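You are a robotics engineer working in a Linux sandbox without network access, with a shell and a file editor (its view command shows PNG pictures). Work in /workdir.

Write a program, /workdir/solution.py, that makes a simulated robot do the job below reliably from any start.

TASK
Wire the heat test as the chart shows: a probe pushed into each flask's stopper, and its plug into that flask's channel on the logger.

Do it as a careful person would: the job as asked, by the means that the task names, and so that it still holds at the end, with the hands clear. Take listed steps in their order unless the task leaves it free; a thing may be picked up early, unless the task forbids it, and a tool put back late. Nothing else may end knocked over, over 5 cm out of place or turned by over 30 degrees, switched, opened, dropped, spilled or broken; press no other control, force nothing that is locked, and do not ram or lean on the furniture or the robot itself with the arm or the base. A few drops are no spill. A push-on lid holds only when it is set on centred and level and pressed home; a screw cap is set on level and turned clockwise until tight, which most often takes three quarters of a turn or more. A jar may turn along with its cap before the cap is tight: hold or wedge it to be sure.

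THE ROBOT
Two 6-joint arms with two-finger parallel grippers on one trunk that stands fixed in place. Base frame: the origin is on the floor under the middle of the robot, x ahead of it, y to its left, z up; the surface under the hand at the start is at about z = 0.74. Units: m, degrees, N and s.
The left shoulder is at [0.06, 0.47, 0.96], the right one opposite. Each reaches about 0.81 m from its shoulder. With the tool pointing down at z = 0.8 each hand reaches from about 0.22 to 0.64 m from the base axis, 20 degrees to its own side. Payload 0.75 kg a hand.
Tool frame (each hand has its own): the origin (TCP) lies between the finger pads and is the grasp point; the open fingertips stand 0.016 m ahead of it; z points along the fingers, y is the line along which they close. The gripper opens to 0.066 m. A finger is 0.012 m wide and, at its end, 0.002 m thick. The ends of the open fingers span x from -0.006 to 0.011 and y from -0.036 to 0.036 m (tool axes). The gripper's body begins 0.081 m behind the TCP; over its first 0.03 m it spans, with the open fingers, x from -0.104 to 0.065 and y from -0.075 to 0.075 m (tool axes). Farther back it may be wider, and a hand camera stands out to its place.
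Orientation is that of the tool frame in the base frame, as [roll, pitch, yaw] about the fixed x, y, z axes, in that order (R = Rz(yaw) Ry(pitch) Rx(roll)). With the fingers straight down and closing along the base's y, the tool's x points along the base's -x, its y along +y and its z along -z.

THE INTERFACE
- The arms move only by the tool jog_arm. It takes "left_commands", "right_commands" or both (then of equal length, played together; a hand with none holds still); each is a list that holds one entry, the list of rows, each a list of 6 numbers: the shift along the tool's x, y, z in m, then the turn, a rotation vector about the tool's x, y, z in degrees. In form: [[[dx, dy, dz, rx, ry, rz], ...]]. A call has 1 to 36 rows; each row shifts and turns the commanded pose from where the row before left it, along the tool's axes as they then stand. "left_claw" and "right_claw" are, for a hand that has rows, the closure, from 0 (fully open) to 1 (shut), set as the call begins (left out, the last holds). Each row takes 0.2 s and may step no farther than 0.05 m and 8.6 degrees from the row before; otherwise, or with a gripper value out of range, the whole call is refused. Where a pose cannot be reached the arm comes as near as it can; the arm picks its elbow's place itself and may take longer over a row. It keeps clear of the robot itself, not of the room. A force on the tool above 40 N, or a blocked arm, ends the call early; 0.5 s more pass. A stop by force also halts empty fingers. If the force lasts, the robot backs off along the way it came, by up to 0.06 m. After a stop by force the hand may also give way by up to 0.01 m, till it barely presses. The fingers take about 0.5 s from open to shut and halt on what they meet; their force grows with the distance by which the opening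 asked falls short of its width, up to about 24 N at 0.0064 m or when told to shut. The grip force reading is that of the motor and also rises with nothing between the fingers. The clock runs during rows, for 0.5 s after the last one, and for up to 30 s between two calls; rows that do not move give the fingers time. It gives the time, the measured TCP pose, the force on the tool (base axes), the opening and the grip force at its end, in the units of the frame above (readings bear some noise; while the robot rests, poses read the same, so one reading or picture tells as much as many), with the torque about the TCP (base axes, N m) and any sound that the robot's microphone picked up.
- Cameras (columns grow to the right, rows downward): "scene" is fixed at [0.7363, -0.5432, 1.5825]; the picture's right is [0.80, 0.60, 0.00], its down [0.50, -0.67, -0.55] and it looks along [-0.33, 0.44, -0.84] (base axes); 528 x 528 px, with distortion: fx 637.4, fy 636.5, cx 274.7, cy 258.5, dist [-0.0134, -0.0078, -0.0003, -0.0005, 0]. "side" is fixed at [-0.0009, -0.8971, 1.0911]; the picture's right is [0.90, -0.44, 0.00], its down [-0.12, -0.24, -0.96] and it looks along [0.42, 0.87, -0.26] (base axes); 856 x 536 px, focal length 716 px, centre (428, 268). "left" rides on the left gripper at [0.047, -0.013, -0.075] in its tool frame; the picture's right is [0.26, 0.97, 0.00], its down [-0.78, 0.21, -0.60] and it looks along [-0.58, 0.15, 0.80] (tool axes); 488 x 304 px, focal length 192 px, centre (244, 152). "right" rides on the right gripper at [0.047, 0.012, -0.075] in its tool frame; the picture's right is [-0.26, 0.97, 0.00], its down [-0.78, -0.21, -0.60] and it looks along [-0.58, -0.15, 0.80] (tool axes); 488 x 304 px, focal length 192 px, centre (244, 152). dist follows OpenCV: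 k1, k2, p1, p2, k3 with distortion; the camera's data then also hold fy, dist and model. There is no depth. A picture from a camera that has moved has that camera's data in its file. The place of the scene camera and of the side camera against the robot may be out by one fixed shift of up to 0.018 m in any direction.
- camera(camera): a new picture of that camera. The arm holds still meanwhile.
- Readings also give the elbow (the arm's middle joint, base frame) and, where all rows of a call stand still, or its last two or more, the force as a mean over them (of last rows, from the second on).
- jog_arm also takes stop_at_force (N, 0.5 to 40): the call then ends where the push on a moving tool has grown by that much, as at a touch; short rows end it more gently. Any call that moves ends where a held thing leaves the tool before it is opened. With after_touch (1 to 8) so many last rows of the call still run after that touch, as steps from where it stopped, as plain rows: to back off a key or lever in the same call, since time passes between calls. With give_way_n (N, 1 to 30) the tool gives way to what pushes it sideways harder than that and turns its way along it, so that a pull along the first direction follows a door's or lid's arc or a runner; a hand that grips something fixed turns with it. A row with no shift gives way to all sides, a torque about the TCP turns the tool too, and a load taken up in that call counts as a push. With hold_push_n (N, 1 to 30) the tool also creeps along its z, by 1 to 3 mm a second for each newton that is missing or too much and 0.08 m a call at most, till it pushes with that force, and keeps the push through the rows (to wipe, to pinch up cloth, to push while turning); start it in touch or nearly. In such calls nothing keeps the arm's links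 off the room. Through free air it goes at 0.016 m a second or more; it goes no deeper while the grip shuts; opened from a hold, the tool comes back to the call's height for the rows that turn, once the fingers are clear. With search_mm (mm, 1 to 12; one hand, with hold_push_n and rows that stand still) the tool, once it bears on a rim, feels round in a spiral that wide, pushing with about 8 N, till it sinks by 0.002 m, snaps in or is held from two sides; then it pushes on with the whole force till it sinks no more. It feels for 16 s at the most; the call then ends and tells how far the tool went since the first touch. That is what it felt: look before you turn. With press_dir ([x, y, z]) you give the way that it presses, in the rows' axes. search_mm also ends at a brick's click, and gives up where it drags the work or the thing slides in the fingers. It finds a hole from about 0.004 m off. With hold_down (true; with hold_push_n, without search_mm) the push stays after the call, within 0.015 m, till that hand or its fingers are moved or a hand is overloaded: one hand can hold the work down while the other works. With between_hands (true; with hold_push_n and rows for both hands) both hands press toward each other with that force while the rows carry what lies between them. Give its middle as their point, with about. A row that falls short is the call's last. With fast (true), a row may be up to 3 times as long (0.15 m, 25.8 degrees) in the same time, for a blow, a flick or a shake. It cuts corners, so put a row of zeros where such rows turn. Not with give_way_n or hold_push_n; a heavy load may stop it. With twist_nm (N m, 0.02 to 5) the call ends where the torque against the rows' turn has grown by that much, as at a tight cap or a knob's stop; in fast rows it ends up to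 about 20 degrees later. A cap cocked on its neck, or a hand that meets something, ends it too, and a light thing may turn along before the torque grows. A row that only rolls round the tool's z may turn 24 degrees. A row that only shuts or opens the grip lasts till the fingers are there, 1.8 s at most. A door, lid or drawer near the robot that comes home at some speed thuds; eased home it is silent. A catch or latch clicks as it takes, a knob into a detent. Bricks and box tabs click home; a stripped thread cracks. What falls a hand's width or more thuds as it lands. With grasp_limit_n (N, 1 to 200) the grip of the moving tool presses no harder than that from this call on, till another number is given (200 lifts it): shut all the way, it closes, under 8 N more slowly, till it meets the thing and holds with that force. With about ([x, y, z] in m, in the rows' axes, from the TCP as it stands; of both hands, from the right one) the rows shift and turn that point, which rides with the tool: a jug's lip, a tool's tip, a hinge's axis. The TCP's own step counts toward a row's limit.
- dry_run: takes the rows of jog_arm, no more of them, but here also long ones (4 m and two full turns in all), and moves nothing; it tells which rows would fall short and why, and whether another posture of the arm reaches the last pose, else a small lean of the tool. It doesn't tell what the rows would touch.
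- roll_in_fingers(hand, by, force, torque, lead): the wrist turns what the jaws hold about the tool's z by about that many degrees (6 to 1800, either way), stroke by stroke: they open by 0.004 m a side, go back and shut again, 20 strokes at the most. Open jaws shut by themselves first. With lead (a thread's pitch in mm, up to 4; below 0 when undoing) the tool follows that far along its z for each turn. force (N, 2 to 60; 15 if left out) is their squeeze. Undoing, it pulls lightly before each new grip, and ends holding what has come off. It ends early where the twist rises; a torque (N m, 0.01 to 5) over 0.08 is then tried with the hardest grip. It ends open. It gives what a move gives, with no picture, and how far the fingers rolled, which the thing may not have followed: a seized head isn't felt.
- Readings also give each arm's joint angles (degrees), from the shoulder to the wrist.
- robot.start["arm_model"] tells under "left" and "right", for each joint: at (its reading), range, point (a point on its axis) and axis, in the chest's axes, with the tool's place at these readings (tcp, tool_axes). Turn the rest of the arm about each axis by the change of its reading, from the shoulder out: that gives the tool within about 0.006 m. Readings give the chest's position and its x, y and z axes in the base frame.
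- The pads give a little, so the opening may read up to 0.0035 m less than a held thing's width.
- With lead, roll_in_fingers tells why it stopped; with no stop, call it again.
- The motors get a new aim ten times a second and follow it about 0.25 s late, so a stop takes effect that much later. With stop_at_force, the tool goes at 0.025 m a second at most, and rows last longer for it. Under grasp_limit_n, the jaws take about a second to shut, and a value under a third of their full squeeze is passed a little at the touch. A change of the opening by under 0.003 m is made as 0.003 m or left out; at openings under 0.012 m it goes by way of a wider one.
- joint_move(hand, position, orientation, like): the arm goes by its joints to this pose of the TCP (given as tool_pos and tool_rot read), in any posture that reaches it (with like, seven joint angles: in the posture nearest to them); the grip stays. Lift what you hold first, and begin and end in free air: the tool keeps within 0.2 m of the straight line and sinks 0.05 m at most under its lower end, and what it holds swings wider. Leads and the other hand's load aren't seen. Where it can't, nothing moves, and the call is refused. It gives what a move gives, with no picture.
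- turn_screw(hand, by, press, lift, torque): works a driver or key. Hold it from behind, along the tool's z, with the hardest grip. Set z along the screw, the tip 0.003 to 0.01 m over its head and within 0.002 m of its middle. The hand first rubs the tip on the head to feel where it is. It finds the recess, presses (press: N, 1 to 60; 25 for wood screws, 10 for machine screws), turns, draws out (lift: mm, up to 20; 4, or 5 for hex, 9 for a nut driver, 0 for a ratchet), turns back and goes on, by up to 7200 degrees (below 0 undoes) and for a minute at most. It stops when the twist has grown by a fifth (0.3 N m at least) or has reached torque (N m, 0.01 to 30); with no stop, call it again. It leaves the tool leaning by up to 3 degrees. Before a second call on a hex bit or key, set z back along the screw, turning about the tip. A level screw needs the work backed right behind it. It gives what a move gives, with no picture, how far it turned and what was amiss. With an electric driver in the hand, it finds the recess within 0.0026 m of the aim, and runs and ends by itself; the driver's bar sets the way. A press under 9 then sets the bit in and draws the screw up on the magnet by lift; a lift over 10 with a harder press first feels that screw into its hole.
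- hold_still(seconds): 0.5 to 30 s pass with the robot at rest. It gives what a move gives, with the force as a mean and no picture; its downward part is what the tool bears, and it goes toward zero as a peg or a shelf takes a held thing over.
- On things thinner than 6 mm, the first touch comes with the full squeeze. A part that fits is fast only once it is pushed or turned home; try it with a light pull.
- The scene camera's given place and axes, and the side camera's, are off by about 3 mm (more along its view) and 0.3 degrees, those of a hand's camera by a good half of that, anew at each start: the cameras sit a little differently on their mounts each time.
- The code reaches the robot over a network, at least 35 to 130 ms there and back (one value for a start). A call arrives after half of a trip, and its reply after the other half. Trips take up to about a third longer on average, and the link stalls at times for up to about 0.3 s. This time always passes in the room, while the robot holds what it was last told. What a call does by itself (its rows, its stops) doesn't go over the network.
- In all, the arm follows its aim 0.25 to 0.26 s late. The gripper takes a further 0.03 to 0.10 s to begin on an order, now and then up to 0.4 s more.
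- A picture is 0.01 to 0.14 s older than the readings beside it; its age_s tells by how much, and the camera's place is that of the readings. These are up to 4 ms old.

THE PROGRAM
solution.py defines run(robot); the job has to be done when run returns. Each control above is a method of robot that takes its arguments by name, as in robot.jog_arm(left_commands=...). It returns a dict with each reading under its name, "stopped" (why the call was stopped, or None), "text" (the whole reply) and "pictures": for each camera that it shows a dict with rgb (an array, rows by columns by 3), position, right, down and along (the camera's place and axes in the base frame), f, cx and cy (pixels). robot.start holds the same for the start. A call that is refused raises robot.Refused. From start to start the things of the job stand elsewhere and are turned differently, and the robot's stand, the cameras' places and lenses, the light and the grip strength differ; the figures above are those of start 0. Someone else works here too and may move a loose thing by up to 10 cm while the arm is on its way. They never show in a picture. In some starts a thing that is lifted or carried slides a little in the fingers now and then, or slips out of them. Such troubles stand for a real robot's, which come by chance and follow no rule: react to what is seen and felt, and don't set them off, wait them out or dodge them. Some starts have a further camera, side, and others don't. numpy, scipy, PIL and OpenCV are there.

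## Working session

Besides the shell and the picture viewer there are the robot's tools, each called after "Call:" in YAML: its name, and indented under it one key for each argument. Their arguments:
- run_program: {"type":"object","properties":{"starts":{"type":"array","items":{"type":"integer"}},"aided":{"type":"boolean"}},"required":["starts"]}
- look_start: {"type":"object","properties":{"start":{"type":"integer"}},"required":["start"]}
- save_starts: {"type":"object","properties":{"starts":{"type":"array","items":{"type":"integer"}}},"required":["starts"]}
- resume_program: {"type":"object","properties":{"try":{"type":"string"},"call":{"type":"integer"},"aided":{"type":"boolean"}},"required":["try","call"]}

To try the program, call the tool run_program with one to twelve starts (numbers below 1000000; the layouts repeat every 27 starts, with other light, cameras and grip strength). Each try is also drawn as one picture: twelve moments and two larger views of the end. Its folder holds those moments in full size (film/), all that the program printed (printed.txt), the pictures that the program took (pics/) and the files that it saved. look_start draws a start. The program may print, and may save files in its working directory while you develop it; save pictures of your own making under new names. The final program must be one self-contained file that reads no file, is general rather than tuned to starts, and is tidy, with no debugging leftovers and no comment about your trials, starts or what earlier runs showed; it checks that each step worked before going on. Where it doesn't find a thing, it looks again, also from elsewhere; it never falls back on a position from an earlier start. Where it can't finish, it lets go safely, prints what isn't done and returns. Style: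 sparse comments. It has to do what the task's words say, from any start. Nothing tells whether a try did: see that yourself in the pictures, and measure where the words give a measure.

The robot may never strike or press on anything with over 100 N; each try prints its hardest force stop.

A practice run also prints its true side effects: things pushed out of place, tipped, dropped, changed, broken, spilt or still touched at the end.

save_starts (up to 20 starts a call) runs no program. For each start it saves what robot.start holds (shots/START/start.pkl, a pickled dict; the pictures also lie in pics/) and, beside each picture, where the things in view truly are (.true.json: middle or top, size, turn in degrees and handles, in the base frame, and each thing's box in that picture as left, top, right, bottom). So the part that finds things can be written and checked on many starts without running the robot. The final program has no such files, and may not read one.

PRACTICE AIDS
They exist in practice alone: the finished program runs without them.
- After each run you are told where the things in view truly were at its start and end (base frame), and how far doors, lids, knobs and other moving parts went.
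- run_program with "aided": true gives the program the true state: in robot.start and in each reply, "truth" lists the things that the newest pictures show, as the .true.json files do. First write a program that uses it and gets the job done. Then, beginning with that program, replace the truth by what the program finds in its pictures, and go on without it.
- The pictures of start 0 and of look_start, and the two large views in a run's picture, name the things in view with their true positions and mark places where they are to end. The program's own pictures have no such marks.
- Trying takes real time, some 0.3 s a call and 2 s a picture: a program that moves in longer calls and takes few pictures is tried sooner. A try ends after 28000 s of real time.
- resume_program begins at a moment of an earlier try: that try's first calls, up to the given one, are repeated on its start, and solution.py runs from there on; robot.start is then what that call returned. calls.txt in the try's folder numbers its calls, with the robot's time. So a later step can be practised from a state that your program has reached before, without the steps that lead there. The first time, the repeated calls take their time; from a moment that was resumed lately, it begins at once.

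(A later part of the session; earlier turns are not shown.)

```bash
cd /workdir && cat src/d_find.py src/e_room.py
```

```text
def ramp(value, low, high):
    return np.clip((value - low) / (high - low), 0, 1)


def orange(rgb):
    r, g, b = np.moveaxis(rgb + 4, -1, 0)
    return np.minimum(ramp((r - g) / (r + g), 0.0, 0.16), ramp((g - b) / (g + b), 0.04, 0.16))


def green(rgb):
    r, g, b = np.moveaxis(rgb + 4, -1, 0)
    return (g > 1.2 * r) & (g > 1.08 * b)


def redness(rgb):
    return np.log((rgb[..., 0] + 15) / (rgb[..., 1] + 15))


def paleness(rgb):
    return np.log(np.maximum(rgb.min(-1), 40) + 15)


# An opening is a dark spot of the first radius, with plain ground at the second.
SOCKET, HOLE = (0.007, 0.0115), (0.002, 0.008)
Kind = namedtuple('Kind', 'name body pin play tone opening beside')
PROBE = Kind('probe', 0.036, 0.050, 0.007, redness, HOLE, -0.0085)
PLUG = Kind('plug', 0.030, 0.014, 0.002, paleness, SOCKET, 0.0052)
RADIUS, BOOT = 0.0075, 0.012
SPAN = 0.53  # from a probe to its plug, with the lead just slack
FLASK_HEIGHT, FLASK_RADIUS, STOPPER_RADIUS = 0.192, 0.029, 0.017
LOGGER_HEIGHT, SOCKET_PITCH, SOCKETS = 0.050, 0.038, 6
LOGGER_MIDDLE, LOGGER_HALF = np.array([0.035, 0, 0]), np.array([0.061, 0.126, LOGGER_HEIGHT])

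Part = namedtuple('Part', 'centre axis score')


def peaks(score, least, apart):
    """Indices of the local maxima, best first."""
    top = (score == ndimage.maximum_filter(score, apart)) & (score > least)
    return np.argwhere(top)[np.argsort(-score[top])]


def find_parts(shot, kind, centre, half):
    """Probes or plugs that lie at the height of centre, within half of it."""
    step = 0.002
    points = level_sheet(centre, np.asarray(half) + 0.03, step)
    steep = (shot.origin[2] - centre[2]) / length(points - shot.origin) > 0.6
    tone = kind.tone(shot.sample(points))
    cable = ndimage.maximum_filter(orange(shot.sample(points)), 29) > 0.2
    offsets = np.dstack(np.mgrid[-16:17, -16:17]) * step
    angles = np.radians(np.arange(0, 180, 10))
    scores = []
    for angle in angles:
        along, across = offsets @ heading(angle)[:2], offsets @ heading(angle + np.pi / 2)[:2]
        end = abs(along) - kind.body / 2
        ends, flanks = (abs(end - 0.008) < 0.0035) & (abs(across) < 0.008), (end < 0) & (abs(abs(across) - 0.0125) < 0.002)
        body, *around = (cv2.filter2D(tone, -1, (zone / zone.sum()).astype(np.float32)) for zone in (
            (end < -0.001) & (abs(across) < 0.0065), ends & (along > 0), ends & (along < 0),
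            flanks & (across > 0), flanks & (across < 0)))
        scores.append(body - np.sort(around, 0)[2:].mean(0))
    parts = []
    for i, j in peaks(np.max(scores, 0) * steep * cable * shot.sees(points), 0.12, 9)[:20]:
        part = fit_part(shot, kind, points[i, j], angles[np.argmax([score[i, j] for score in scores])])
        if part and (abs(part.centre - centre)[:2] < half).all():
            parts.append(part)
    return distinct(parts)


def silhouettes(shot, points, centre, axis, rods):
    """How much of each point of a level plane is hidden by each rod (middle, half length, radius) on an axis."""
    frame = np.array([axis, np.cross(Z, axis)])
    along, across = frame @ (points - centre).T
    sight = shot.origin - points
    lean, roll = frame @ (sight / sight[:, 2:]).T
    narrow = 1 / np.hypot(1, roll)
    blur = 0.0003 + 0.4 * length(shot.origin - centre) / shot.f
    covers = []
    for middle, half, radius in rods:
        cap = abs(lean) * narrow * np.sqrt(np.maximum(radius ** 2 - (across * narrow) ** 2, 0))
        beyond = abs(along - lean * roll * across * narrow ** 2 - middle) - half - cap
        covers.append(expit(-beyond / blur) * expit((radius - abs(across) * narrow) / blur))
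    return covers


def end_signs(shot, end, way, body, stub):
    """How plainly one end of a body shows a cable, a black boot and a long steel pin."""
    side = np.cross(Z, way)
    rgb = shot.sample(sheet(end + (BOOT + 0.002) * way - 0.006 * side, way, side, (0.0325, 0.0125), 0.001))
    cable = orange(rgb) * ramp((rgb[..., 0] - rgb[..., 2]) / max(body.max(), 150), 0.1, 0.25)
    pale = paleness(rgb)
    steel = ramp(pale - pale[:, [2, 10]].max(1, keepdims=True), 0.05, 0.3) * ramp(rgb[..., 2] / (rgb[..., 0] + 1), 0.55, 0.75)
    return ((cable[:9] * ramp(abs(np.arange(-6, 7)), 8, 3)).max(1).mean(), ramp(stub.max() / body.max(), 0.5, 0.3),
            steel[:, 5:8].max(1).mean())


def fit_part(shot, kind, centre, angle):
    """Fit a part's outline to a candidate; None if it has not the shape, the colour and the cable."""
    half = kind.body / 2
    rods = (0, half, RADIUS), (-half - 0.006, 0.006, 0.003), (half + 0.006, 0.006, 0.003)

    def shapes(x):
        body, *stubs = silhouettes(shot, points[seen], centre + [x[0], x[1], 0], heading(angle + x[2]), rods)
        stubs = [stub * (1 - body) for stub in stubs]
        return np.column_stack([body, *stubs, 1 - body - sum(stubs)])

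    def misses(x):
        cover = shapes(x)
        return tone - cover @ np.linalg.solve(cover.T @ cover + 1e-6 * np.eye(4), cover.T @ tone)

    for _ in range(2):
        axis, side = heading(angle), heading(angle + np.pi / 2)
        points = sheet(centre - (half + 0.012) * axis - 0.013 * side, axis, side, (2 * half + 0.0245, 0.0265), 0.001)
        seen = shot.sees(points)
        if seen.sum() < 600:
            return None
        rgb = shot.sample(points)
        tone = kind.tone(rgb)
        if kind is PROBE:  # leads have its colour, but are thinner
            tone = ndimage.grey_opening(tone, 9, mode='constant', cval=-9)
        rgb, tone = rgb[seen], tone[seen]
        x = least_squares(misses, np.zeros(3), x_scale=[0.001, 0.001, 0.05], method='lm', max_nfev=30).x
        fit, (body, *stubs, ground) = 1 - misses(x).var() / tone.var(), np.linalg.lstsq(shapes(x), rgb, None)[0].clip(1)
        if fit < 0.45 or length(x[:2]) > 0.01:
            return None
        centre, angle = centre + [x[0], x[1], 0], angle + x[2]
    axis, side = heading(angle), heading(angle + np.pi / 2)
    if not shot.sees(centre + np.outer([-1, 0, 1], axis) * (half + 0.003)).all():
        return None
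    cable, boot, pin = np.transpose([end_signs(shot, centre + half * way, way, body, stub) for way, stub in zip((-axis, axis), stubs)])
    rear = cable * (1 - pin) * (0.3 + 0.7 * boot)
    marked = np.maximum(boot, pin[::-1])[rear.argmax()]
    core = kind.tone(shot.sample(sheet(centre - 0.012 * axis - 0.005 * side, axis, side, (0.0245, 0.0105), 0.001)))
    weakest, usual = np.percentile(core, [8, 70]) - kind.tone(ground)
    coloured = orange(body) > 0.7 if kind is PROBE else body.min() > 0.72 * body.max()
    if coloured and usual > 0.2 and weakest / usual > 0.85 - 0.3 * marked and fit > 0.55 and rear.max() > 0.15:
        score = fit ** 2 * min(np.ptp(rear), 0.4) * (0.6 + 0.4 * marked) / length(centre - shot.origin)
        return Part(centre, axis * (1 - 2 * rear.argmax()), score)


def distinct(parts):
    """Each part once, from its best view."""
    kept = []
    for part in sorted(parts, key=lambda part: -part.score):
        if all(rod_distance(part.centre, p.centre - 0.02 * p.axis, p.centre + 0.02 * p.axis, 0.011) > 0 for p in kept):
            kept.append(part)
    return kept


def find_clutter(shots, table):
    """Points of the table top that are covered by something wider than a lead."""
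    points = level_sheet(np.array([0.38, 0, table]), (0.2, 0.62), 0.005)
    covered = ~green(np.nan_to_num(mosaic(shots, points)))
    return points[ndimage.binary_opening(covered, np.ones((6, 6)))]


def spot_score(rgb, step, inner, outer, spare=0):
    """How much darker a disc is than the darkest part of a ring around it, some spare twelfths aside."""
    grey = ndimage.gaussian_filter(np.nan_to_num(rgb.mean(-1)), 0.4 * inner / step)
    ring = np.sort([np.roll(grey, np.round(heading(a)[:2] * outer / step).astype(int), (0, 1))
                    for a in np.arange(12) * np.pi / 6], 0)[spare]
    return (ring - grey) / (ring + 30)


def find_spot(shot, near, size, reach, spare=0):
    """The middle of a socket or stopper hole close to a point and at its height; None if unseen."""
    step = size[1] / 20
    points = level_sheet(near, reach + 1.5 * size[1], step)
    seen = shot.sees(points)
    rgb = np.where(seen[..., None], shot.sample(points), 255 if spare else 0)
    score = spot_score(rgb, step, *size, spare) * (length(points - near) < reach) * seen
    if score.max() < 0.12:
        return None
    spot = points.reshape(-1, 3)[score.argmax()]
    grey = rgb.mean(-1)
    for _ in range(3):
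        away = length(points - spot)
        ring, disc = seen & (abs(away - size[1]) < step), away < size[0]
        if not ring.any() or seen[disc].mean() < 0.9:
            return None
        bright, dark = np.median(grey[ring]), np.percentile(grey[disc], 30)
        if bright < dark + 5:
            return None
        weight = ramp(grey, 0.75 * bright + 0.25 * dark, 0.4 * bright + 0.6 * dark) * (away < size[0] + 0.002)
        if size is SOCKET:
            weight[away < 0.6 * size[0]] = 1
        spot = np.tensordot(weight, points, 2) / weight.sum()
    return spot


def looks_down_on(shot, points):
    return (length(points - shot.origin) < 0.45) & (unit(shot.origin - points)[..., 2] > 0.45) & shot.sees(points)


def triangulate(shots, near, size, reach):
    """A spot's place from all pictures that show it."""
    for radius in (reach, reach / 2):
        seen = [(shot.origin, find_spot(shot, near, size, radius)) for shot in shots if looks_down_on(shot, near)]
        seen = np.array([pair for pair in seen if pair[1] is not None])
        if len(seen) < 2:
            return near
        origins, rays = seen[:, 0], unit(seen[:, 1] - seen[:, 0])
        across = np.eye(3) - rays[:, :, None] * rays[:, None]
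        sharp = weight = (0.2 / length(near - origins)) ** 2
        for _ in range(8):
            A = across * weight[:, None, None]
            point = np.linalg.solve(A.sum(0) + 1e-3 * np.eye(3), (A @ origins[..., None]).sum(0)[:, 0] + 1e-3 * near)
            weight = sharp / (1 + (length((across @ (point - origins)[..., None])[..., 0]) / 0.001) ** 2)
        near = point
    return near


def find_sockets(shots, centre, half):
    """The logger's row of sockets, from left to right; None if it is not there."""
    step = 0.002
    points = level_sheet(centre, half, step)
    score = spot_score(mosaic(shots, points), step, *SOCKET)
    score = ndimage.maximum_filter(np.clip(score, 0, 1), 2).astype(np.float32)
    along = (np.arange(SOCKETS) - (SOCKETS - 1) / 2) * SOCKET_PITCH
    best, sockets = 0.25, None
    for angle in np.radians(np.arange(-135, -45, 1.5)):
        row = np.outer(along, heading(angle))
        each = np.array([np.roll(score, -np.round(p[:2] / step).astype(int), (0, 1)) for p in row])
        total = (each.mean(0) + each.min(0)) / 2
        if total.max() > best:
            best, sockets = total.max(), points.reshape(-1, 3)[total.argmax()] + row
    debug('socket row', best)
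    return None if sockets is None else np.array([triangulate(shots, p, SOCKET, 0.014) for p in sockets])


def top_marks(shots, frame, half):
    """Print and edges on the plane of the logger's top, and where that plane is seen."""
    points = apply(frame, level_sheet(LOGGER_MIDDLE, half, 0.002).reshape(-1, 3)).reshape(-1, round(half / 0.001), 3)
    grey = np.log(mosaic(shots, points, 3).max(-1) + 40)
    seen = np.isfinite(grey) & (np.min([length(points - shot.origin) for shot in shots], 0) < 0.45)
    fine, coarse = (ndimage.gaussian_filter(np.where(seen, grey, 0), s) / (ndimage.gaussian_filter(1.0 * seen, s) + 1e-6) for s in (0.8, 3))
    return (np.tanh((fine - coarse) / 0.1) * seen).astype(np.float32), seen.astype(np.float32)


def match_logger(shots, frame, marks):
    """The motion that takes the logger from a frame to where these pictures show its marks; None if they do not."""
    image, seen = top_marks(shots, frame, 0.26)
    offsets = level_sheet(np.zeros(3), len(marks) * 0.001, 0.002)
    best, motion = 0.0, None
    for angle in np.radians(np.arange(-40, 41, 2)):
        back = offsets @ turn(Z, angle)
        mask = (abs(back) < LOGGER_HALF + 0.004).all(-1).astype(np.float32)
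        turned = mask * ndimage.map_coordinates(marks, np.moveaxis(back - offsets[0, 0], -1, 0)[:2] / 0.002, order=1)
        both, own, other = (cv2.matchTemplate(a, b, cv2.TM_CCORR) for a, b in ((image, turned), (seen, turned ** 2), (image ** 2, mask)))
        floor = 0.1 * (turned ** 2).sum()
        score = both / np.sqrt((own + floor) * (other + floor))
        if score.max() > best:
            shift = np.r_[np.unravel_index(score.argmax(), score.shape) - np.array(score.shape) // 2, 0] * 0.002
            best, motion = score.max(), pose(LOGGER_MIDDLE + shift, turn(Z, angle)) @ pose(-LOGGER_MIDDLE)
    debug('logger', round(best, 2), motion is None or ((apply(motion, LOGGER_MIDDLE) - LOGGER_MIDDLE)[:2] * 1e3).round(), motion is None or round(rotation_vector(motion[:3, :3])[2] / DEG))
    if best > 0.4 or (best > 0.2 and length(motion[:3, 3]) < 0.015):
        return frame @ motion @ inverse(frame)


def find_flasks(shots, centre, half):
    """The holes in the plain grey stoppers, as several pictures agree on them."""
    step = 0.001
    points = level_sheet(centre, half, step)
    away = length(np.dstack(np.mgrid[-13:14, -13:14]))
    top = ((away > 5) & (away < 13)).astype(np.float32)
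    total, views = 0, 0.5
    for shot in shots:
        weight = looks_down_on(shot, points) * np.minimum(0.25 / length(points - shot.origin), 1) ** 2
        if weight.any():
            rgb = shot.sample(points)
            grey = rgb.mean(-1)
            mean, square, colour = (cv2.filter2D(v, -1, top / top.sum()) for v in (grey, grey ** 2, np.ptp(rgb, axis=-1)))
            rough = np.sqrt(np.maximum(square - mean ** 2, 0)) / (mean + 1)
            score = np.clip(spot_score(rgb, step, *HOLE) - 1.5 * rough, 0, 0.2) * (colour < 0.25 * mean)
            total, views = total + weight * ndimage.maximum_filter(score, 5), views + weight
    score = ndimage.gaussian_filter(total / views + np.zeros(points.shape[:2]), 1.5)
    debug('holes', [float(score[i, j].round(3)) for i, j in peaks(score, 0.01, 81)[:8]])
    return [triangulate(shots, points[i, j], HOLE, 0.008) for i, j in peaks(score, 0.1, 81)[:8]]


def box_points(low, high, step=0.014):
    """Points on the faces of a box."""
    axes = [np.linspace(a, b, max(2, int((b - a) / step) + 2)) for a, b in zip(low, high)]
    points = np.stack(np.meshgrid(*axes), -1).reshape(-1, 3)
    return points[((points == low) | (points == high)).any(1)]


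BODY = np.vstack([box_points((-0.032, -0.076, -0.111), (0.037, 0.076, -0.080), 0.02),
                  box_points((-0.106, -0.022, -0.138), (-0.050, 0.022, -0.094), 0.025),
                  box_points((0.036, -0.026, -0.090), (0.064, 0.026, -0.062), 0.03),
                  box_points((-0.040, -0.040, -0.235), (0.040, 0.040, -0.120), 0.05)])


def finger_points(width):
    return np.array([(0.002 + x * (0.006 + min(0.36 * d, 0.022)), y * (width / 2 + thick), 0.016 - d)
                     for d in (0, 0.005, 0.012, 0.022, 0.035, 0.05, 0.065, 0.08) for x in (-1, 0, 1) for y in (-1, 1)
                     for thick in (0, 0.002 + min(0.5 * d, 0.036))])


def post_distance(points, top, radius):
    return np.maximum(length(points[..., :2] - top[:2]) - radius, points[..., 2] - top[2])


def rod_distance(points, a, b, radius):
    t = np.clip((points - a) @ (b - a) / ((b - a) @ (b - a)), 0, 1)
    return length(points - a - t[..., None] * (b - a)) - radius


def parked(arm):
    return pose([0.30, 0.42 * arm.sign, 1.08], aimed(0, 0))


class Room:
    """What the hands have to keep clear of."""
    DECK_FRONT, DECK_TOP = 0.18, 0.835

    def __init__(self, arms):
        self.arms = arms
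        self.table = 0.74
        self.holes = []
        self.sockets = self.marks = self.chart = None
        self.standing = []
        self.clutter = np.zeros((0, 3))
        self.views = {}

    def other(self, arm):
        return self.arms[arm is self.arms[0]]

    def logger_frame(self):
        """At the middle of the sockets; x leads away from the robot."""
        left = unit((self.sockets[0] - self.sockets[-1]) * [1, 1, 0])
        return pose(self.sockets.mean(0), np.c_[np.cross(left, Z), left, Z])

    def opening(self, kind, index):
        return (self.sockets if kind is PLUG else self.holes)[index]

    def logger_motion(self, shots):
        return match_logger(shots, self.logger_frame(), self.marks)

    def logger_distance(self, points):
        return (abs(apply(inverse(self.logger_frame()), points) - LOGGER_MIDDLE + LOGGER_HEIGHT * Z) - LOGGER_HALF).max(-1)

    def distance(self, points):
        """From points to the nearest thing that stands on the table or belongs to the robot's stand."""
        gaps = [np.maximum(points[..., 0] - self.DECK_FRONT, points[..., 2] - self.DECK_TOP)]
        gaps += [post_distance(points, arm.kin.shoulder + 0.04 * Z, 0.085) for arm in self.arms]
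        for hole in self.holes:
            gaps += [post_distance(points, hole, STOPPER_RADIUS),
                     post_distance(points, hole - 0.016 * Z, FLASK_RADIUS + 0.003)]
        gaps += [post_distance(points, self.opening(kind, index) + (kind.body + BOOT) * Z, RADIUS) for kind, index in self.standing]
        if self.sockets is not None:
            gaps.append(self.logger_distance(points))
        if self.chart is not None:
            foot, normal = self.chart
            gaps.append(np.maximum((points - foot) @ normal, points[..., 2] - foot[2] - 0.28))
        return np.min(gaps, 0)

    def in_sight(self, origin, points):
        """Whether nothing known stands between a camera and these points."""
        lines = points[..., None, :] + np.linspace(0.08, 0.85, 14)[:, None] * (origin - points)[..., None, :]
        return (self.distance(lines) > 0.004).all(-1)

    def clearance(self, arm, q, width, load=None, alone=False):
        """The least gap around the arm, its hand and its load for each row of joint angles."""
        elbow, wrist, tool = arm.kin.joints(q + arm.calibration[:6])
        fingers = finger_points(width) if load is None else np.vstack([finger_points(width), load])
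        body = apply(tool, BODY)
        points = np.concatenate([body, apply(tool, fingers)], 1)
        forearm = np.linspace(elbow, wrist, 6, axis=1)
        gaps = [self.distance(points).min(1), self.distance(forearm).min(1) - 0.04,
                body[..., 2].min(1) - self.table, points[..., 2].min(1) - self.table + 0.008]
        if not alone:
            other = self.other(arm)
            elbow, wrist, tool = other.kin.joints(other.q)
            both = np.concatenate([body[:, ::3], forearm], 1)
            gaps += [rod_distance(both, elbow, wrist, 0.08).min(1), rod_distance(both, wrist, tool[:3, 3], 0.11).min(1)]
        return np.min(gaps, 0)

    def passable(self, arm, stops, load, alone):
        """Whether a path through these joint angles stays clear, with more margin away from its ends."""
        q = np.vstack([np.linspace(a, b, 2 + int(abs(b - a).max() / (2.5 * DEG))) for a, b in zip(stops, stops[1:])])
        gap = self.clearance(arm, q, arm.width, load, alone)
        gone = np.r_[0, np.cumsum(length(np.diff(arm.kin.tool(q)[:, :3, 3], axis=0)))]
        ends = np.minimum(gap[0] + 0.25 * np.maximum(gone - 0.1, 0), gap[-1] + 0.25 * np.maximum(gone[-1] - gone - 0.1, 0))
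        return (gap > np.minimum(0.022, 0.75 * ends - 0.002)).all()

    def route(self, arm, T, load=None, tether=None, alone=False):
        """Joint angles that lead over or around what is in the way, or None; tether is a place to stay near."""
        goal = arm.solve(T)

        def detours(T):
            found = [(0, [])]
            for up in (0.04, 0.09, 0.15, 0.22, 0.3):
                for inward in (0, 0.4, 0.8):
                    p = T[:3, 3] + up * Z + inward * ([0.33, 0.3 * arm.sign, 0] - T[:3, 3] * [1, 1, 0])
                    if tether is not None:
                        slack = max(0.47, length(T[:3, 3] - tether) - 0.3 * up)
                        p = tether + unit(p - tether) * min(length(p - tether), slack)
                    q = arm.solve(pose(p, T[:3, :3]))
                    if arm.kin.room(q) > 2 * DEG and p[2] < 1.16:
                        found.append((length(p - T[:3, 3]), [q]))
            return found

        if arm.kin.room(goal) > 0:
            routes = [(a + b, out + back + [goal]) for a, out in detours(arm.tool()) for b, back in detours(T)]
            for _, stops in sorted(routes, key=lambda route: route[0]):
                if self.passable(arm, [arm.q] + stops, load, alone):
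                    return stops

    def travel(self, arm, T, load=None, tether=None):
        """Carry the hand to a pose, if need be after moving the other hand aside or going back the way it came."""
        other, stops = self.other(arm), self.route(arm, T, load, tether)
        if not stops and not other.holds():
            self.follow(other, self.route(other, parked(other)) or [], 0.035)
            stops = self.route(arm, T, load, tether)
        while not stops and arm.trail and self.clearance(arm, arm.q[None], arm.width, load) < 0.03:
            arm.move(arm.trail.pop(), 0.02)
            stops = self.route(arm, T, load, tether)
        if not stops:
            raise Trouble(f'no free way for the {arm.side} hand')
        self.follow(arm, stops, 0.035 if load is None else 0.022)

    def follow(self, arm, stops, step):
        arm.trail = [arm.q]
        for q in stops:
            arm.move(q, step)
            arm.trail.append(q)

    def park(self, arm):
        self.travel(arm, parked(arm))

    def viewpoint(self, arm, points, used):
        """The hand pose, away from the used ones, that shows most of these points on the table; and which it shows."""
        if arm not in self.views:
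            x, y, z, yaw, tilt = (v.ravel() for v in np.meshgrid(
                np.arange(0.26, 0.62, 0.07), np.arange(-0.05, 0.56, 0.075), (0.22, 0.28, 0.34),
                np.radians([-90, -45, 0, 45, 90]), np.radians([-35, -15, 10])))
            T = pose(np.c_[x, arm.sign * y, self.table + z], aimed(yaw, tilt))
            T = T[arm.kin.room(arm.solve(T)) > 10 * DEG]
            self.views[arm] = T[self.clearance(arm, arm.solve(T), arm.OPENING, alone=True) > 0.05]
        T = self.views[arm]
        cameras = T @ arm.eye()
        sights = cameras[:, None, :3, 3] - points
        shows = (length(sights) < 0.43) & (unit(sights)[..., 2] > 0.7)
        for corner in 0.036 * heading(np.arange(4) * np.pi / 2):
            local = apply(inverse(cameras), points + corner)
            shows &= arm.lens.free(arm.lens.centre + arm.lens.f * local[..., :2] / np.maximum(local[..., 2:], 1e-3))
        view, point = np.nonzero(shows)
        shows[view, point] = self.in_sight(cameras[view, :3, 3], points[point])
        worth = (shows * (1 + 0.1 / length(sights))).sum(1) - 0.2 * abs(arm.solve(T) - arm.q).max(1)
        best = np.argsort(-worth)[:200]
        worth[best] += 100 * (self.clearance(arm, arm.solve(T[best]), arm.OPENING, alone=not self.other(arm).holds()) > 0.03)
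        for earlier in used:
            worth[length(cameras[:, :3, 3] - earlier) < 0.07] = -np.inf
        return T[worth.argmax()], shows[worth.argmax()]

    def look_at(self, arm, points, used):
        """A picture of some of these points from a new side, or None; and the points that it does not show."""
        T, shown = self.viewpoint(arm, points, used)
        if not shown.any():
            return None, points[:0]
        if arm.width < arm.OPENING - 0.005:
            arm.jaws(arm.OPENING)
        self.travel(arm, T)
        shot = arm.shoot()
        used.append(shot.origin)
        return shot, points[~shown]

    def follow_logger(self, arm):
        """Bring the logger's place up to date."""
        shots, used = [], []
        for spread in (1, 1, 2, 2, 2):
            points = level_sheet(LOGGER_MIDDLE, spread * LOGGER_HALF[:2], 0.03).reshape(-1, 3)
            shot, _ = self.look_at(arm, apply(self.logger_frame(), points), used)
            shots += [shot] if shot else []
            motion = self.logger_motion(shots) if shot else None
            if motion is not None:
                moved = apply(motion, self.sockets)
                if length(moved - self.sockets).max() > 0.005:
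                    self.sockets = moved
                return
        raise Trouble('the logger was not found')
```

```bash
cd /workdir && cat src/f_grasp.py src/g_fit.py
```

```text
Grasp = namedtuple('Grasp', 'tilt bank skew depth')
Hold = namedtuple('Hold', 'front axis')
Held = namedtuple('Held', 'number grasp hold')
GAPE = 0.027
SETBACK = 0.014
MM = 4  # samples in a millimetre of a strip


def grasp_pose(kind, centre, axis, grasp):
    """The tool pose for a grasp, with the camera on the side of the tip; also where the part then lies in the hand."""
    tilt, bank, skew, depth = (np.asarray(v, float) for v in grasp)
    R = aimed(np.arctan2(axis[..., 1], axis[..., 0]) + np.pi + skew, -tilt, bank)
    along = np.stack([np.cos(tilt), 0 * tilt, np.sin(tilt)], -1)
    share = ramp(tilt, 0, 25 * DEG)[..., None]
    pinch = 0.016 * Z + (0.002 - 0.006 * share) * X - depth[..., None] * np.cross(along, Y)
    setback = kind.body / 2 + share * (SETBACK - kind.body / 2)
    T = pose(centre + axis * (kind.body / 2 - setback) - (R @ pinch[..., None])[..., 0], R)
    return T, Hold(pinch + setback * along, along)


def peering(arm, T, height):
    """A pose above a grasp from which the camera sees the part between the fingers."""
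    return backed_off(T, height) @ pose(-0.1 * arm.sign * height * Y)


def part_points(kind, front, axis):
    return front + np.linspace(-kind.body - BOOT, kind.pin, 9)[:, None] * axis


def grasp_choices(working):
    """Grasps that suit the insertion, or any that will do to shift a part; best first."""
    tilts, banks, skews = ((43, 46, 40), (0, 8, 15, 21), (0, 6)) if working else (
        (-20, 0, 20, 35), (0, 10, 20, 28, 35), (0, 12, 24))
    rows = np.array([(t, b * i, s * j) for t in tilts for b in banks for s in skews
                     for i in (1, -1)[:1 + (b > 0)] for j in (1, -1)[:1 + (s > 0)]], float)
    cost = abs(rows - [tilts[0] if working else 15, 0, 0]) @ [1.5 if working else 0.3, 1.2, 1]
    tilt, bank, skew = np.radians(rows[np.argsort(cost)]).T
    depth = np.minimum((RADIUS - 0.011 * np.sin(abs(bank))) / np.cos(bank), 0.0055)
    return Grasp(tilt, bank, skew, depth), np.sort(cost)


def plan_grasp(room, arm, kind, part, others, working, failed):
    """The cheapest grasp that is in reach and free of collision, with its cost; None if there is none."""
    grasps, cost = grasp_choices(working)
    for grasp in failed:
        cost = cost + 20 * np.exp(-(length(np.transpose(grasps[:3]) - grasp[:3]) / (12 * DEG)) ** 2)
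    T, _ = grasp_pose(kind, part.centre, part.axis, grasps)
    q, above = arm.solve(T), arm.solve(peering(arm, T, 0.05))
    slack = np.minimum(arm.kin.room(q), arm.kin.room(above))
    ok = np.flatnonzero(slack > 4 * DEG)
    if not len(ok):
        return None
    gap = np.minimum(*(room.clearance(arm, joints[ok], GAPE, alone=True) for joints in (q, above)))
    cost = cost[ok] + 2000 * np.maximum(0.012 - gap, 0) + np.maximum(12 - slack[ok] / DEG, 0)
    hand = apply(T[ok], np.vstack([finger_points(GAPE), BODY]))
    for other in others:
        near = rod_distance(hand, other.centre - 0.018 * other.axis, other.centre + 0.018 * other.axis, RADIUS).min(1)
        cost += 4000 * np.maximum(0.002 - near, 0)
    cost[gap < 0.0045] = np.inf
    best = cost.argmin()
    return (Grasp(*(v[ok[best]] for v in grasps)), cost[best]) if np.isfinite(cost[best]) else None


def lead_distance(points, part):
    """From points to the first stretch of a part's lead."""
    return rod_distance(points, part.centre - 0.03 * part.axis, part.centre - 0.2 * part.axis, 0)


def plan_place(room, arm, kind, part, others, grasp, tether, tried):
    """Where to lay a held part, near its old place, so that it is easy to take and leaves little slack to a tether."""
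    x, y, angle = (v.ravel() for v in np.meshgrid(
        np.arange(0.24, 0.5, 0.02), np.arange(0.08, 0.51, 0.02), np.radians(np.arange(15, 121, 15))))
    centre, axis = np.c_[x, arm.sign * y, np.full(len(x), room.table + RADIUS)], heading(arm.sign * angle)
    spine = centre[:, None] + np.linspace(-0.04, kind.body / 2 + kind.pin, 6)[:, None] * axis[:, None]
    cost = length(centre - part.centre) + 0.02 * length(axis - part.axis) + 0.08 * length(axis - arm.sign * Y)
    cost += 10 * np.maximum(0.02 - room.distance(spine).min(1), 0)
    things = np.vstack([room.clutter] + [part_points(kind, p.centre + p.axis * kind.body / 2, p.axis) for p in others])
    if len(things):
        cost += 10 * np.maximum(0.035 - KDTree(things).query(spine)[0].min(1), 0)
    for other in others:
        cost += 5 * np.maximum(0.025 - lead_distance(centre, other), 0)
    for place in tried:
        cost += 0.15 * np.exp(-(length(centre - place) / 0.05) ** 2)
    if tether is not None:
        slack = SPAN - length(centre - tether)
        cost += 20 * np.maximum(-slack, 0) + 1.3 * np.maximum(slack - 0.03, 0)
    # The springy lead may swing the part round once it is let go.
    working = Grasp(*(v[0] for v in grasp_choices(True)[0]))
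    for way, swing, refusal in ((grasp, 0, np.inf), (working, 0, np.inf), (working, -25, 0.12), (working, 25, 0.12)):
        T = grasp_pose(kind, centre, axis @ turn(Z, swing * DEG), way)[0]
        slack = np.minimum(*(arm.kin.room(arm.solve(backed_off(T, up))) for up in (0, 0.05)))
        ok = (slack > 4 * DEG) & np.isfinite(cost)
        if ok.any():
            gap = room.clearance(arm, arm.solve(backed_off(T[ok], 0.015 if way is grasp else 0.003)), GAPE, alone=True)
            cost[ok] += np.minimum(refusal, np.maximum(12 * DEG - slack[ok], 0) + 40 * np.maximum(0.014 - gap, 0))
        cost[~ok] += refusal
    return Part(centre[cost.argmin()], axis[cost.argmin()], part.score) if np.isfinite(cost.min()) else part


def plan_hold_out(room, arm, grasp, anchor):
    """A hand pose that holds a probe up with its lead drawn out from an anchor."""
    away, up, swing = (v.ravel() for v in np.radians(np.meshgrid(np.arange(95, 131, 5), np.arange(6, 31, 4), np.arange(-45, 46, 15))))
    centre = anchor + SPAN * (heading(away) * np.cos(up)[:, None] + np.sin(up)[:, None] * Z)
    T, hold = grasp_pose(PROBE, centre, heading(away + swing), grasp)
    cost = 2 * abs(away - 105 * DEG) + abs(up - 20 * DEG) + 0.3 * abs(swing)
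    ok = np.flatnonzero(arm.kin.room(arm.solve(T)) > 8 * DEG)
    if len(ok):
        ok = ok[room.clearance(arm, arm.solve(T[ok]), arm.width, part_points(PROBE, *hold), alone=True) > 0.03]
    if not len(ok):
        raise Trouble('no free place to hold a probe')
    debug('hold out', centre[ok[cost[ok].argmin()]].round(2), round(cost[ok].min(), 2))
    return T[ok[cost[ok].argmin()]]


def window(profile, first, last):
    """Means over a window that runs from first to last samples ahead, along the first axis."""
    return np.roll(ndimage.uniform_filter1d(profile, last - first + 1, 0), -((first + last + 1) // 2), 0)


def part_strip(shots, kind, hold):
    """Points of the tool frame along and across a part, and how each picture shows them."""
    strip = sheet(hold.front - (kind.body + 0.04) * hold.axis - 0.012 * Y, hold.axis, Y,
                  (kind.body + kind.pin + 0.07, 0.0241), 0.001 / MM)
    rgb = np.stack([shot.sample(apply(shot.tool, strip)) for shot in shots], 2)
    tone = ndimage.gaussian_filter(np.sqrt(rgb), (1, 1, 0, 0))
    return strip, rgb, tone, np.median(length(window(tone, 1, MM) - window(tone, -MM, -1)), -1)


def rear_rim(kind, rgb, tone, step):
    """Row and lane of a strip at which the black boot meets the body."""
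    light = ndimage.uniform_filter1d(np.median(tone.max(-1), -1), 2 * MM, 1)
    cable = ndimage.maximum_filter1d(np.median(orange(rgb), -1), 3 * MM, 1)
    rim = np.minimum(window(light, MM, 5 * MM), window(light, 1, MM)) - np.maximum(
        window(light, -MM, -1), window(light, -9 * MM, -MM))
    rim = rim * (0.3 + window(cable, -17 * MM, -14 * MM))
    rim = ndimage.uniform_filter1d(rim, 5 * MM, 1)[22 * MM:58 * MM, 8 * MM:16 * MM]
    if rim.max() < 1:
        raise Trouble(f'the {kind.name} is not seen between the fingers')
    row, lane = np.add(np.unravel_index(rim.argmax(), rim.shape), (22 * MM, 8 * MM))
    return row - MM + step[row - MM:row + MM, lane - MM:lane + MM + 1].mean(1).argmax(), lane


def rear_shift(shot, kind, hold):
    """How far a part's rear end lies behind where the hold puts it."""
    return 0.04 - rear_rim(kind, *part_strip([shot], kind, hold)[1:])[0] / MM / 1000


def along_pin(shots, kind, hold):
    """The hold, shifted and swung sideways to where the pictures show the pin."""
    strip, _, tone, _ = part_strip(shots, kind, hold)
    ridge = np.minimum(*(length(tone - np.roll(tone, k * 3 * MM, 1)) for k in (-1, 1)))
    ridge = ndimage.uniform_filter1d(np.minimum(ridge, 3).mean(-1), 2 * MM, 1)
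    offset, slope, ahead = np.meshgrid(np.linspace(-2, 2, 17), np.linspace(-0.2, 0.2, 41), np.linspace(0.25, 0.85, 40) * kind.pin * 1000)
    lanes = 12 + offset + slope * (ahead + SETBACK * 1000)
    score = ndimage.map_coordinates(ridge, [(kind.body * 1000 + 40 + ahead) * MM, lanes * MM], order=1).mean(-1)
    best = (score - 0.1 * offset[..., 0] ** 2 - 10 * slope[..., 0] ** 2).argmax()
    offset, slope = offset[..., 0].flat[best] / 1000, slope[..., 0].flat[best]
    debug('pin', round(offset * 1e3, 1), round(slope / DEG, 1), round(score.flat[best], 2))
    return Hold(hold.front + (offset + slope * SETBACK) * Y, unit(hold.axis + slope * Y))


def landmarks(shots, kind, hold):
    """Points of the tool frame in line with a held part's rear rim, front rim and tip; and whether the tip was plain."""
    strip, rgb, tone, step = part_strip(shots, kind, hold)
    row, lane = rear_rim(kind, rgb, tone, step)
    first = row + round((kind.body * 1000 - 2) * MM)
    shoulders = step[first:first + 9 * MM][:, lane + np.r_[-4 * MM:-3 * MM + 1, 3 * MM:4 * MM + 1]]
    front = first + shoulders.mean(1).argmax()
    shaft, ahead = window(tone, -4 * MM, -MM), window(tone, 2, 2 * MM)
    sides = [np.roll(shaft, k * 3 * MM, 1) for k in (-1, 1)]
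    end = np.min([length(shaft - other) for other in sides + [ahead]], 0) + length(window(tone, -MM, -1) - window(tone, 1, MM))
    end = np.median(end - np.mean([length(side - ahead) for side in sides], 0), -1)
    end = ndimage.gaussian_filter(end, (0.5, 2)) * np.exp(-(np.linspace(-12, 12, end.shape[1]) / 3) ** 2)
    first = front + round(kind.pin * 600 * MM)
    end = end[first:first + round(kind.pin * 700 * MM)]
    tip = tuple(np.add(np.unravel_index(end.argmax(), end.shape), (first, 0)))
    debug('marks', np.round(np.array([(row, lane), (front, lane), tip]) / MM - [kind.body * 1000 + 40, 12], 2).tolist(), round(end.max(), 1))
    return np.array([strip[row, lane], strip[front, lane], strip[tip]]), end.max() > 3.3


def measure_hold(shots, kind, hold):
    """Where the held part lies in the hand, starting from where it was thought to be; and whether its tip was seen."""
    eye, hold = shots[0].arm.eye()[:3, 3], along_pin(shots, kind, hold)
    marks, tip_seen = landmarks(shots, kind, hold)
    ways = np.array([hold.axis, Y, np.cross(Y, hold.axis)])

    def moved(x):
        axis = rotation(x[3] * Y) @ unit(hold.axis + x[4] * Y)
        return Hold(hold.front + x[:3] @ ways + SETBACK * (axis - hold.axis), axis)

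    def misses(x, doubt):
        front, axis = moved(x)
        up = np.cross(Y, axis)
        points = np.array([front - (kind.body + 0.0003) * axis + 0.0072 * up, front + 0.0061 * up,
                           front + (kind.pin - 0.0003) * axis])
        off = np.cross(unit(points - eye), unit(marks - eye)) / [[0.02, 0.003, 0.02], [0.02, 0.005, 0.02], [doubt] * 3]
        return np.r_[off.ravel(), x / [0.004, 0.001, 0.0012, 4 * DEG, 2 * DEG]]

    with_tip, without = (least_squares(misses, np.zeros(5), x_scale=[0.001] * 3 + [0.02] * 2, args=[doubt])
                         for doubt in (0.002, 1))
    tip_seen = tip_seen and with_tip.cost < without.cost + 6
    debug('hold', (with_tip.x[:3] * 1e3).round(1), (with_tip.x[3:] / DEG).round(1), round(with_tip.cost, 1), round(without.cost, 1), tip_seen)
    return moved((with_tip if tip_seen else without).x), tip_seen


def stands_proud(shot, kind, spot):
    """How much higher than home a part stands in the opening at a spot."""
    into_hand = inverse(shot.tool)
    return rear_shift(shot, kind, Hold(apply(into_hand, spot), into_hand[:3, :3] @ -Z))


def upright(yaw, hold):
    """The hand's orientation that points a held part straight down."""
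    R = aimed(yaw, np.arctan2(hold.axis[0], hold.axis[2]))
    return rotation(np.cross(R @ hold.axis, -Z)) @ R


class Fitting:
    """Puts the part that an arm holds into the opening at a spot."""

    def __init__(self, room, arm, kind, hold, spot):
        self.room, self.arm, self.kind, self.spot = room, arm, kind, spot
        self.sag = arm.sag()
        yaws = np.radians(np.arange(-60, 61, 5))
        R = np.array([upright(yaw, hold) for yaw in yaws])
        high, low = (arm.solve(placed(hold.front, spot + up * Z, R)) for up in (kind.pin + 0.02, 0.008))
        slack = np.minimum(arm.kin.room(high), arm.kin.room(low)) / DEG
        ok = np.flatnonzero(slack > 2)
        if not len(ok):
            raise Trouble(f'the opening for a {kind.name} is out of reach')
        gap = room.clearance(arm, low[ok], GAPE, alone=True)
        self.yaw = yaws[ok[(np.minimum(slack[ok], 25) - 0.2 * abs(yaws[ok] / DEG) + 3000 * np.minimum(gap, 0.008)).argmax()]]
        self.ahead, self.aside = heading(self.yaw), heading(self.yaw + arm.sign * np.pi / 2)
        self.take(hold)
        debug('yaw', round(self.yaw / DEG), 'slack', slack[yaws == self.yaw].round(), 'gap', gap[yaws[ok] == self.yaw])

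    def take(self, hold):
        self.hold, self.tip, self.R = hold, hold.front + self.kind.pin * hold.axis, upright(self.yaw, hold)
        if not 0.007 < (hold.front - [-0.004, 0, 0.016]) @ hold.axis < self.kind.body - 0.006:
            raise Trouble(f'a {self.kind.name} has slid in the fingers')

    def where(self):
        return apply(self.arm.tool(), self.tip)

    def local(self, v):
        return (np.array([self.ahead, self.aside, Z]) @ v * 1e3).round(1)

    def at(self, place):
        return placed(self.tip, place, self.R)

    def hovering(self):
        """A pose well above the opening."""
        T = self.at(self.spot + np.outer([0.13, 0.1, 0.07], Z) - 0.04 * self.ahead)
        return T[(self.arm.kin.room(self.arm.solve(T)) > 3 * DEG).argmax()]

    def line_up(self, tether, short):
        """Hold the tip before plain ground beside the opening and measure both; None if one is in doubt."""
        shots, tip = [], self.tip
        sight = self.R @ unit(self.tip - self.arm.eye()[:3, 3])
        aside = np.sign(self.kind.beside) * (self.kind.opening[0] * 1.7 + 0.006) * self.aside
        for side, back in ((1, 0.05), (-0.9, 0.04), (1, 0.03)):
            T = self.at(self.spot + side * aside - back * sight - short * self.kind.pin * self.ahead)
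            if not shots:
                self.room.travel(self.arm, T, part_points(self.kind, *self.hold), tether)
            self.arm.glide(T)
            shots.append(self.arm.shoot())
        if not self.arm.holds():
            raise Trouble(f'a {self.kind.name} has slipped out')
        hold, tip_seen = measure_hold(shots, self.kind, self.hold)
        self.take(hold)
        debug('tip at', shots[0].project(apply(shots[0].tool, self.tip)).round())
        near = self.spot
        if self.kind is PLUG:
            motion = self.room.logger_motion(shots)
            if motion is None:
                raise Trouble('the logger has moved')
            near = apply(motion, near)
            if length(near - self.spot) > 0.012:
                self.room.sockets, self.spot = apply(motion, self.room.sockets), near
                return None
        seen = [(shot, find_spot(shot, near, self.kind.opening, 0.009, 3)) for shot in shots]
        debug('spots', [None if s is None else ((s - self.spot) * 1e3).round(1).tolist()[:2] for _, s in seen])
        debug('lead on it', lead_on(self, shots))
        seen = [(shot.origin, unit(spot - shot.origin)) for shot, spot in seen if spot is not None]
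        if len(seen) >= 2 and tip_seen and length(self.tip - tip) < 0.006:
            return np.median([origin + ray * (ray @ (self.spot - origin)) for origin, ray in seen], 0)

    def press(self, axis, force, by):
        """Step down while bearing on the tip with a force; returns how far it sank."""
        arm, start = self.arm, self.where()
        T = self.at(np.r_[(start + axis)[:2] / 2, start[2] - by])
        arm.move(arm.solve(T), 0.006, self.sag + arm.sag_under(self.tip, force))
        return (start - self.where())[2]

    def tap(self, place, floor):
        """Let the tip down on a place; True if it goes on to the floor instead of bearing."""
        self.arm.glide(self.at(place + 0.008 * Z))
        self.arm.settle(self.at(place + 0.005 * Z), self.tip, 0.0015, 2)
        self.sag, pressed = self.arm.sag(), 0
        while pressed < (0.005 if self.arm.force[2] > 5 else 0.01) and self.where()[2] > floor:
            height = self.where()[2] - 0.0018
            self.arm.glide(self.at(np.r_[place[:2], height]), 0.004)
            pressed = max(0, pressed + self.where()[2] - height)
        debug('tap', self.local(self.where() - place), self.arm.force)
        return self.where()[2] <= floor

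    def lift_off(self):
        self.arm.relax(self.sag)
        self.arm.glide(self.at(self.where() + 0.005 * Z))

    def find_mouth(self, spot):
        """Touch down beside the opening, and see from there where the tip has to go; None if the part has shifted."""
        if self.tap(spot + self.kind.beside * self.aside - 0.06 * self.kind.pin * self.ahead, spot[2] - 0.008):
            self.lift_off()
            return None
        level, shot = self.where()[2], self.arm.shoot()
        self.lift_off()
        sight = unit(spot - shot.origin)
        mouth = find_spot(shot, spot + sight * (level - spot[2]) / sight[2], self.kind.opening, 0.005, 3)
        shift = rear_shift(shot, self.kind, self.hold)
        debug('mouth', None if mouth is None else self.local(mouth - spot), 'shift', round(shift * 1e3, 1))
        return mouth if abs(shift) < 0.0015 else None

    def feel_for(self, mouth, doubt):
        """Tap where the opening is likeliest, ruling out each place that bears; True once the tip is in."""
        spring = (0.0007 + 0.022 * self.kind.pin) * unit((self.arm.kin.shoulder - mouth) * [1, 1, 0])
        points, floor = level_sheet(mouth, 0.007, 0.00025), mouth[2] - self.kind.play
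        chance = np.exp(-(length(points - mouth - np.mean([spring] + self.arm.offsets, 0)) / doubt) ** 2)
        for _ in range(6):
            place = points.reshape(-1, 3)[ndimage.gaussian_filter(chance, 3).argmax()]
            self.tap(place, floor)
            for force in (5, 6, 7, 8):
                if floor < self.where()[2] < mouth[2] - 0.3 * self.kind.play and length((self.where() - place)[:2]) < 0.003:
                    self.press(self.where(), -force * Z, self.kind.play / 2)
                    debug('  chamfer', self.local(self.where() - mouth))
            debug('  aim', self.local(place - mouth), 'at', self.local(self.where() - mouth))
            if length((self.where() - place)[:2]) > 0.0045:  # the part has turned in the fingers
                self.lift_off()
                return False
            if self.where()[2] <= floor:
                self.spot = place
                self.arm.offsets.append(((place + self.where()) / 2 - mouth) * [1, 1, 0])
                return True
            chance *= 1 - 0.85 * np.exp(-(length((points - (place + self.where()) / 2)[..., :2]) / 0.0011) ** 4)
            self.lift_off()
        return False

    def enter(self, tether):
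        """Get the tip into the opening, whose place is then known."""
        for short, doubt in zip((0.12, 0.12, 0.02, 0.22, 0.12), (0.0019, 0.0028, 0.0022, 0.0036, 0.0028)):
            spot = self.line_up(tether, short)
            mouth = None if spot is None else self.find_mouth(spot)
            if mouth is not None and self.feel_for(mouth, doubt):
                return
        raise Trouble(f'a {self.kind.name} did not find its opening')

    def push(self):
        """Push straight down, rocking the part when it sticks; True if it snapped home."""
        force, sunk, snapped = 3, 0.002, False
        for step in range(70):
            rock = 0.4 * max(force - 7, 0) * heading(self.yaw + np.pi + 2.4 * step)
            sunk = self.press(self.spot, rock - force * Z, np.clip(1.5 * sunk, 0.001, 0.005))
            force = max(0, force + 3 - 1200 * sunk)
            short = self.where()[2] - self.spot[2] + self.kind.pin
            debug('  push', self.local(self.where() - self.spot), self.arm.force, round(force), (rotation_vector(self.arm.tool()[:3, :3] @ self.R.T) / DEG).round(1), self.arm.snapped)
            if length((self.where() - self.spot)[:2]) > 0.008:
                self.lift_off()
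                raise Trouble(f'a {self.kind.name} went past its opening')
            if snapped or short < -0.005 or force > (17 if short < 0.001 else 27) or length(self.arm.force) > 32:
                break
            snapped = self.arm.snapped
        return snapped or self.arm.snapped

    def let_go(self):
        """Open the fingers and draw them back from around the standing part."""
        self.arm.relax(self.sag)
        self.arm.jaws(GAPE)
        self.arm.glide(shifted(self.arm.tool(), 0.004 * Z - 0.03 * self.ahead))
        self.arm.glide(shifted(self.arm.tool(), 0.01 * Z - 0.04 * self.ahead), 0.02)

    def seat(self):
        """Push the part home and let go; take a new grip and push again while it stands proud."""
        snapped, before = False, np.inf
        for _ in range(4):
            snapped |= self.push()
            self.let_go()
            self.arm.jaws(self.arm.OPENING)
            proud = stands_proud(self.arm.shoot(), self.kind, self.spot)
            debug('seat', snapped, round(proud * 1e3, 1))
            if proud < 0.0015 + 0.0006 * snapped or (snapped and before - 0.001 < proud < 0.004):
                return True
            before = proud
            T = self.at(self.spot + (proud - self.kind.pin) * Z)
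            self.arm.jaws(GAPE)
            self.arm.glide(shifted(T, 0.002 * Z - 0.025 * self.ahead))
            self.arm.glide(T)
            self.arm.settle(T, self.hold.front, 0.001)
            self.sag = self.arm.sag()
            self.arm.jaws(0)
        self.let_go()
        return False
```

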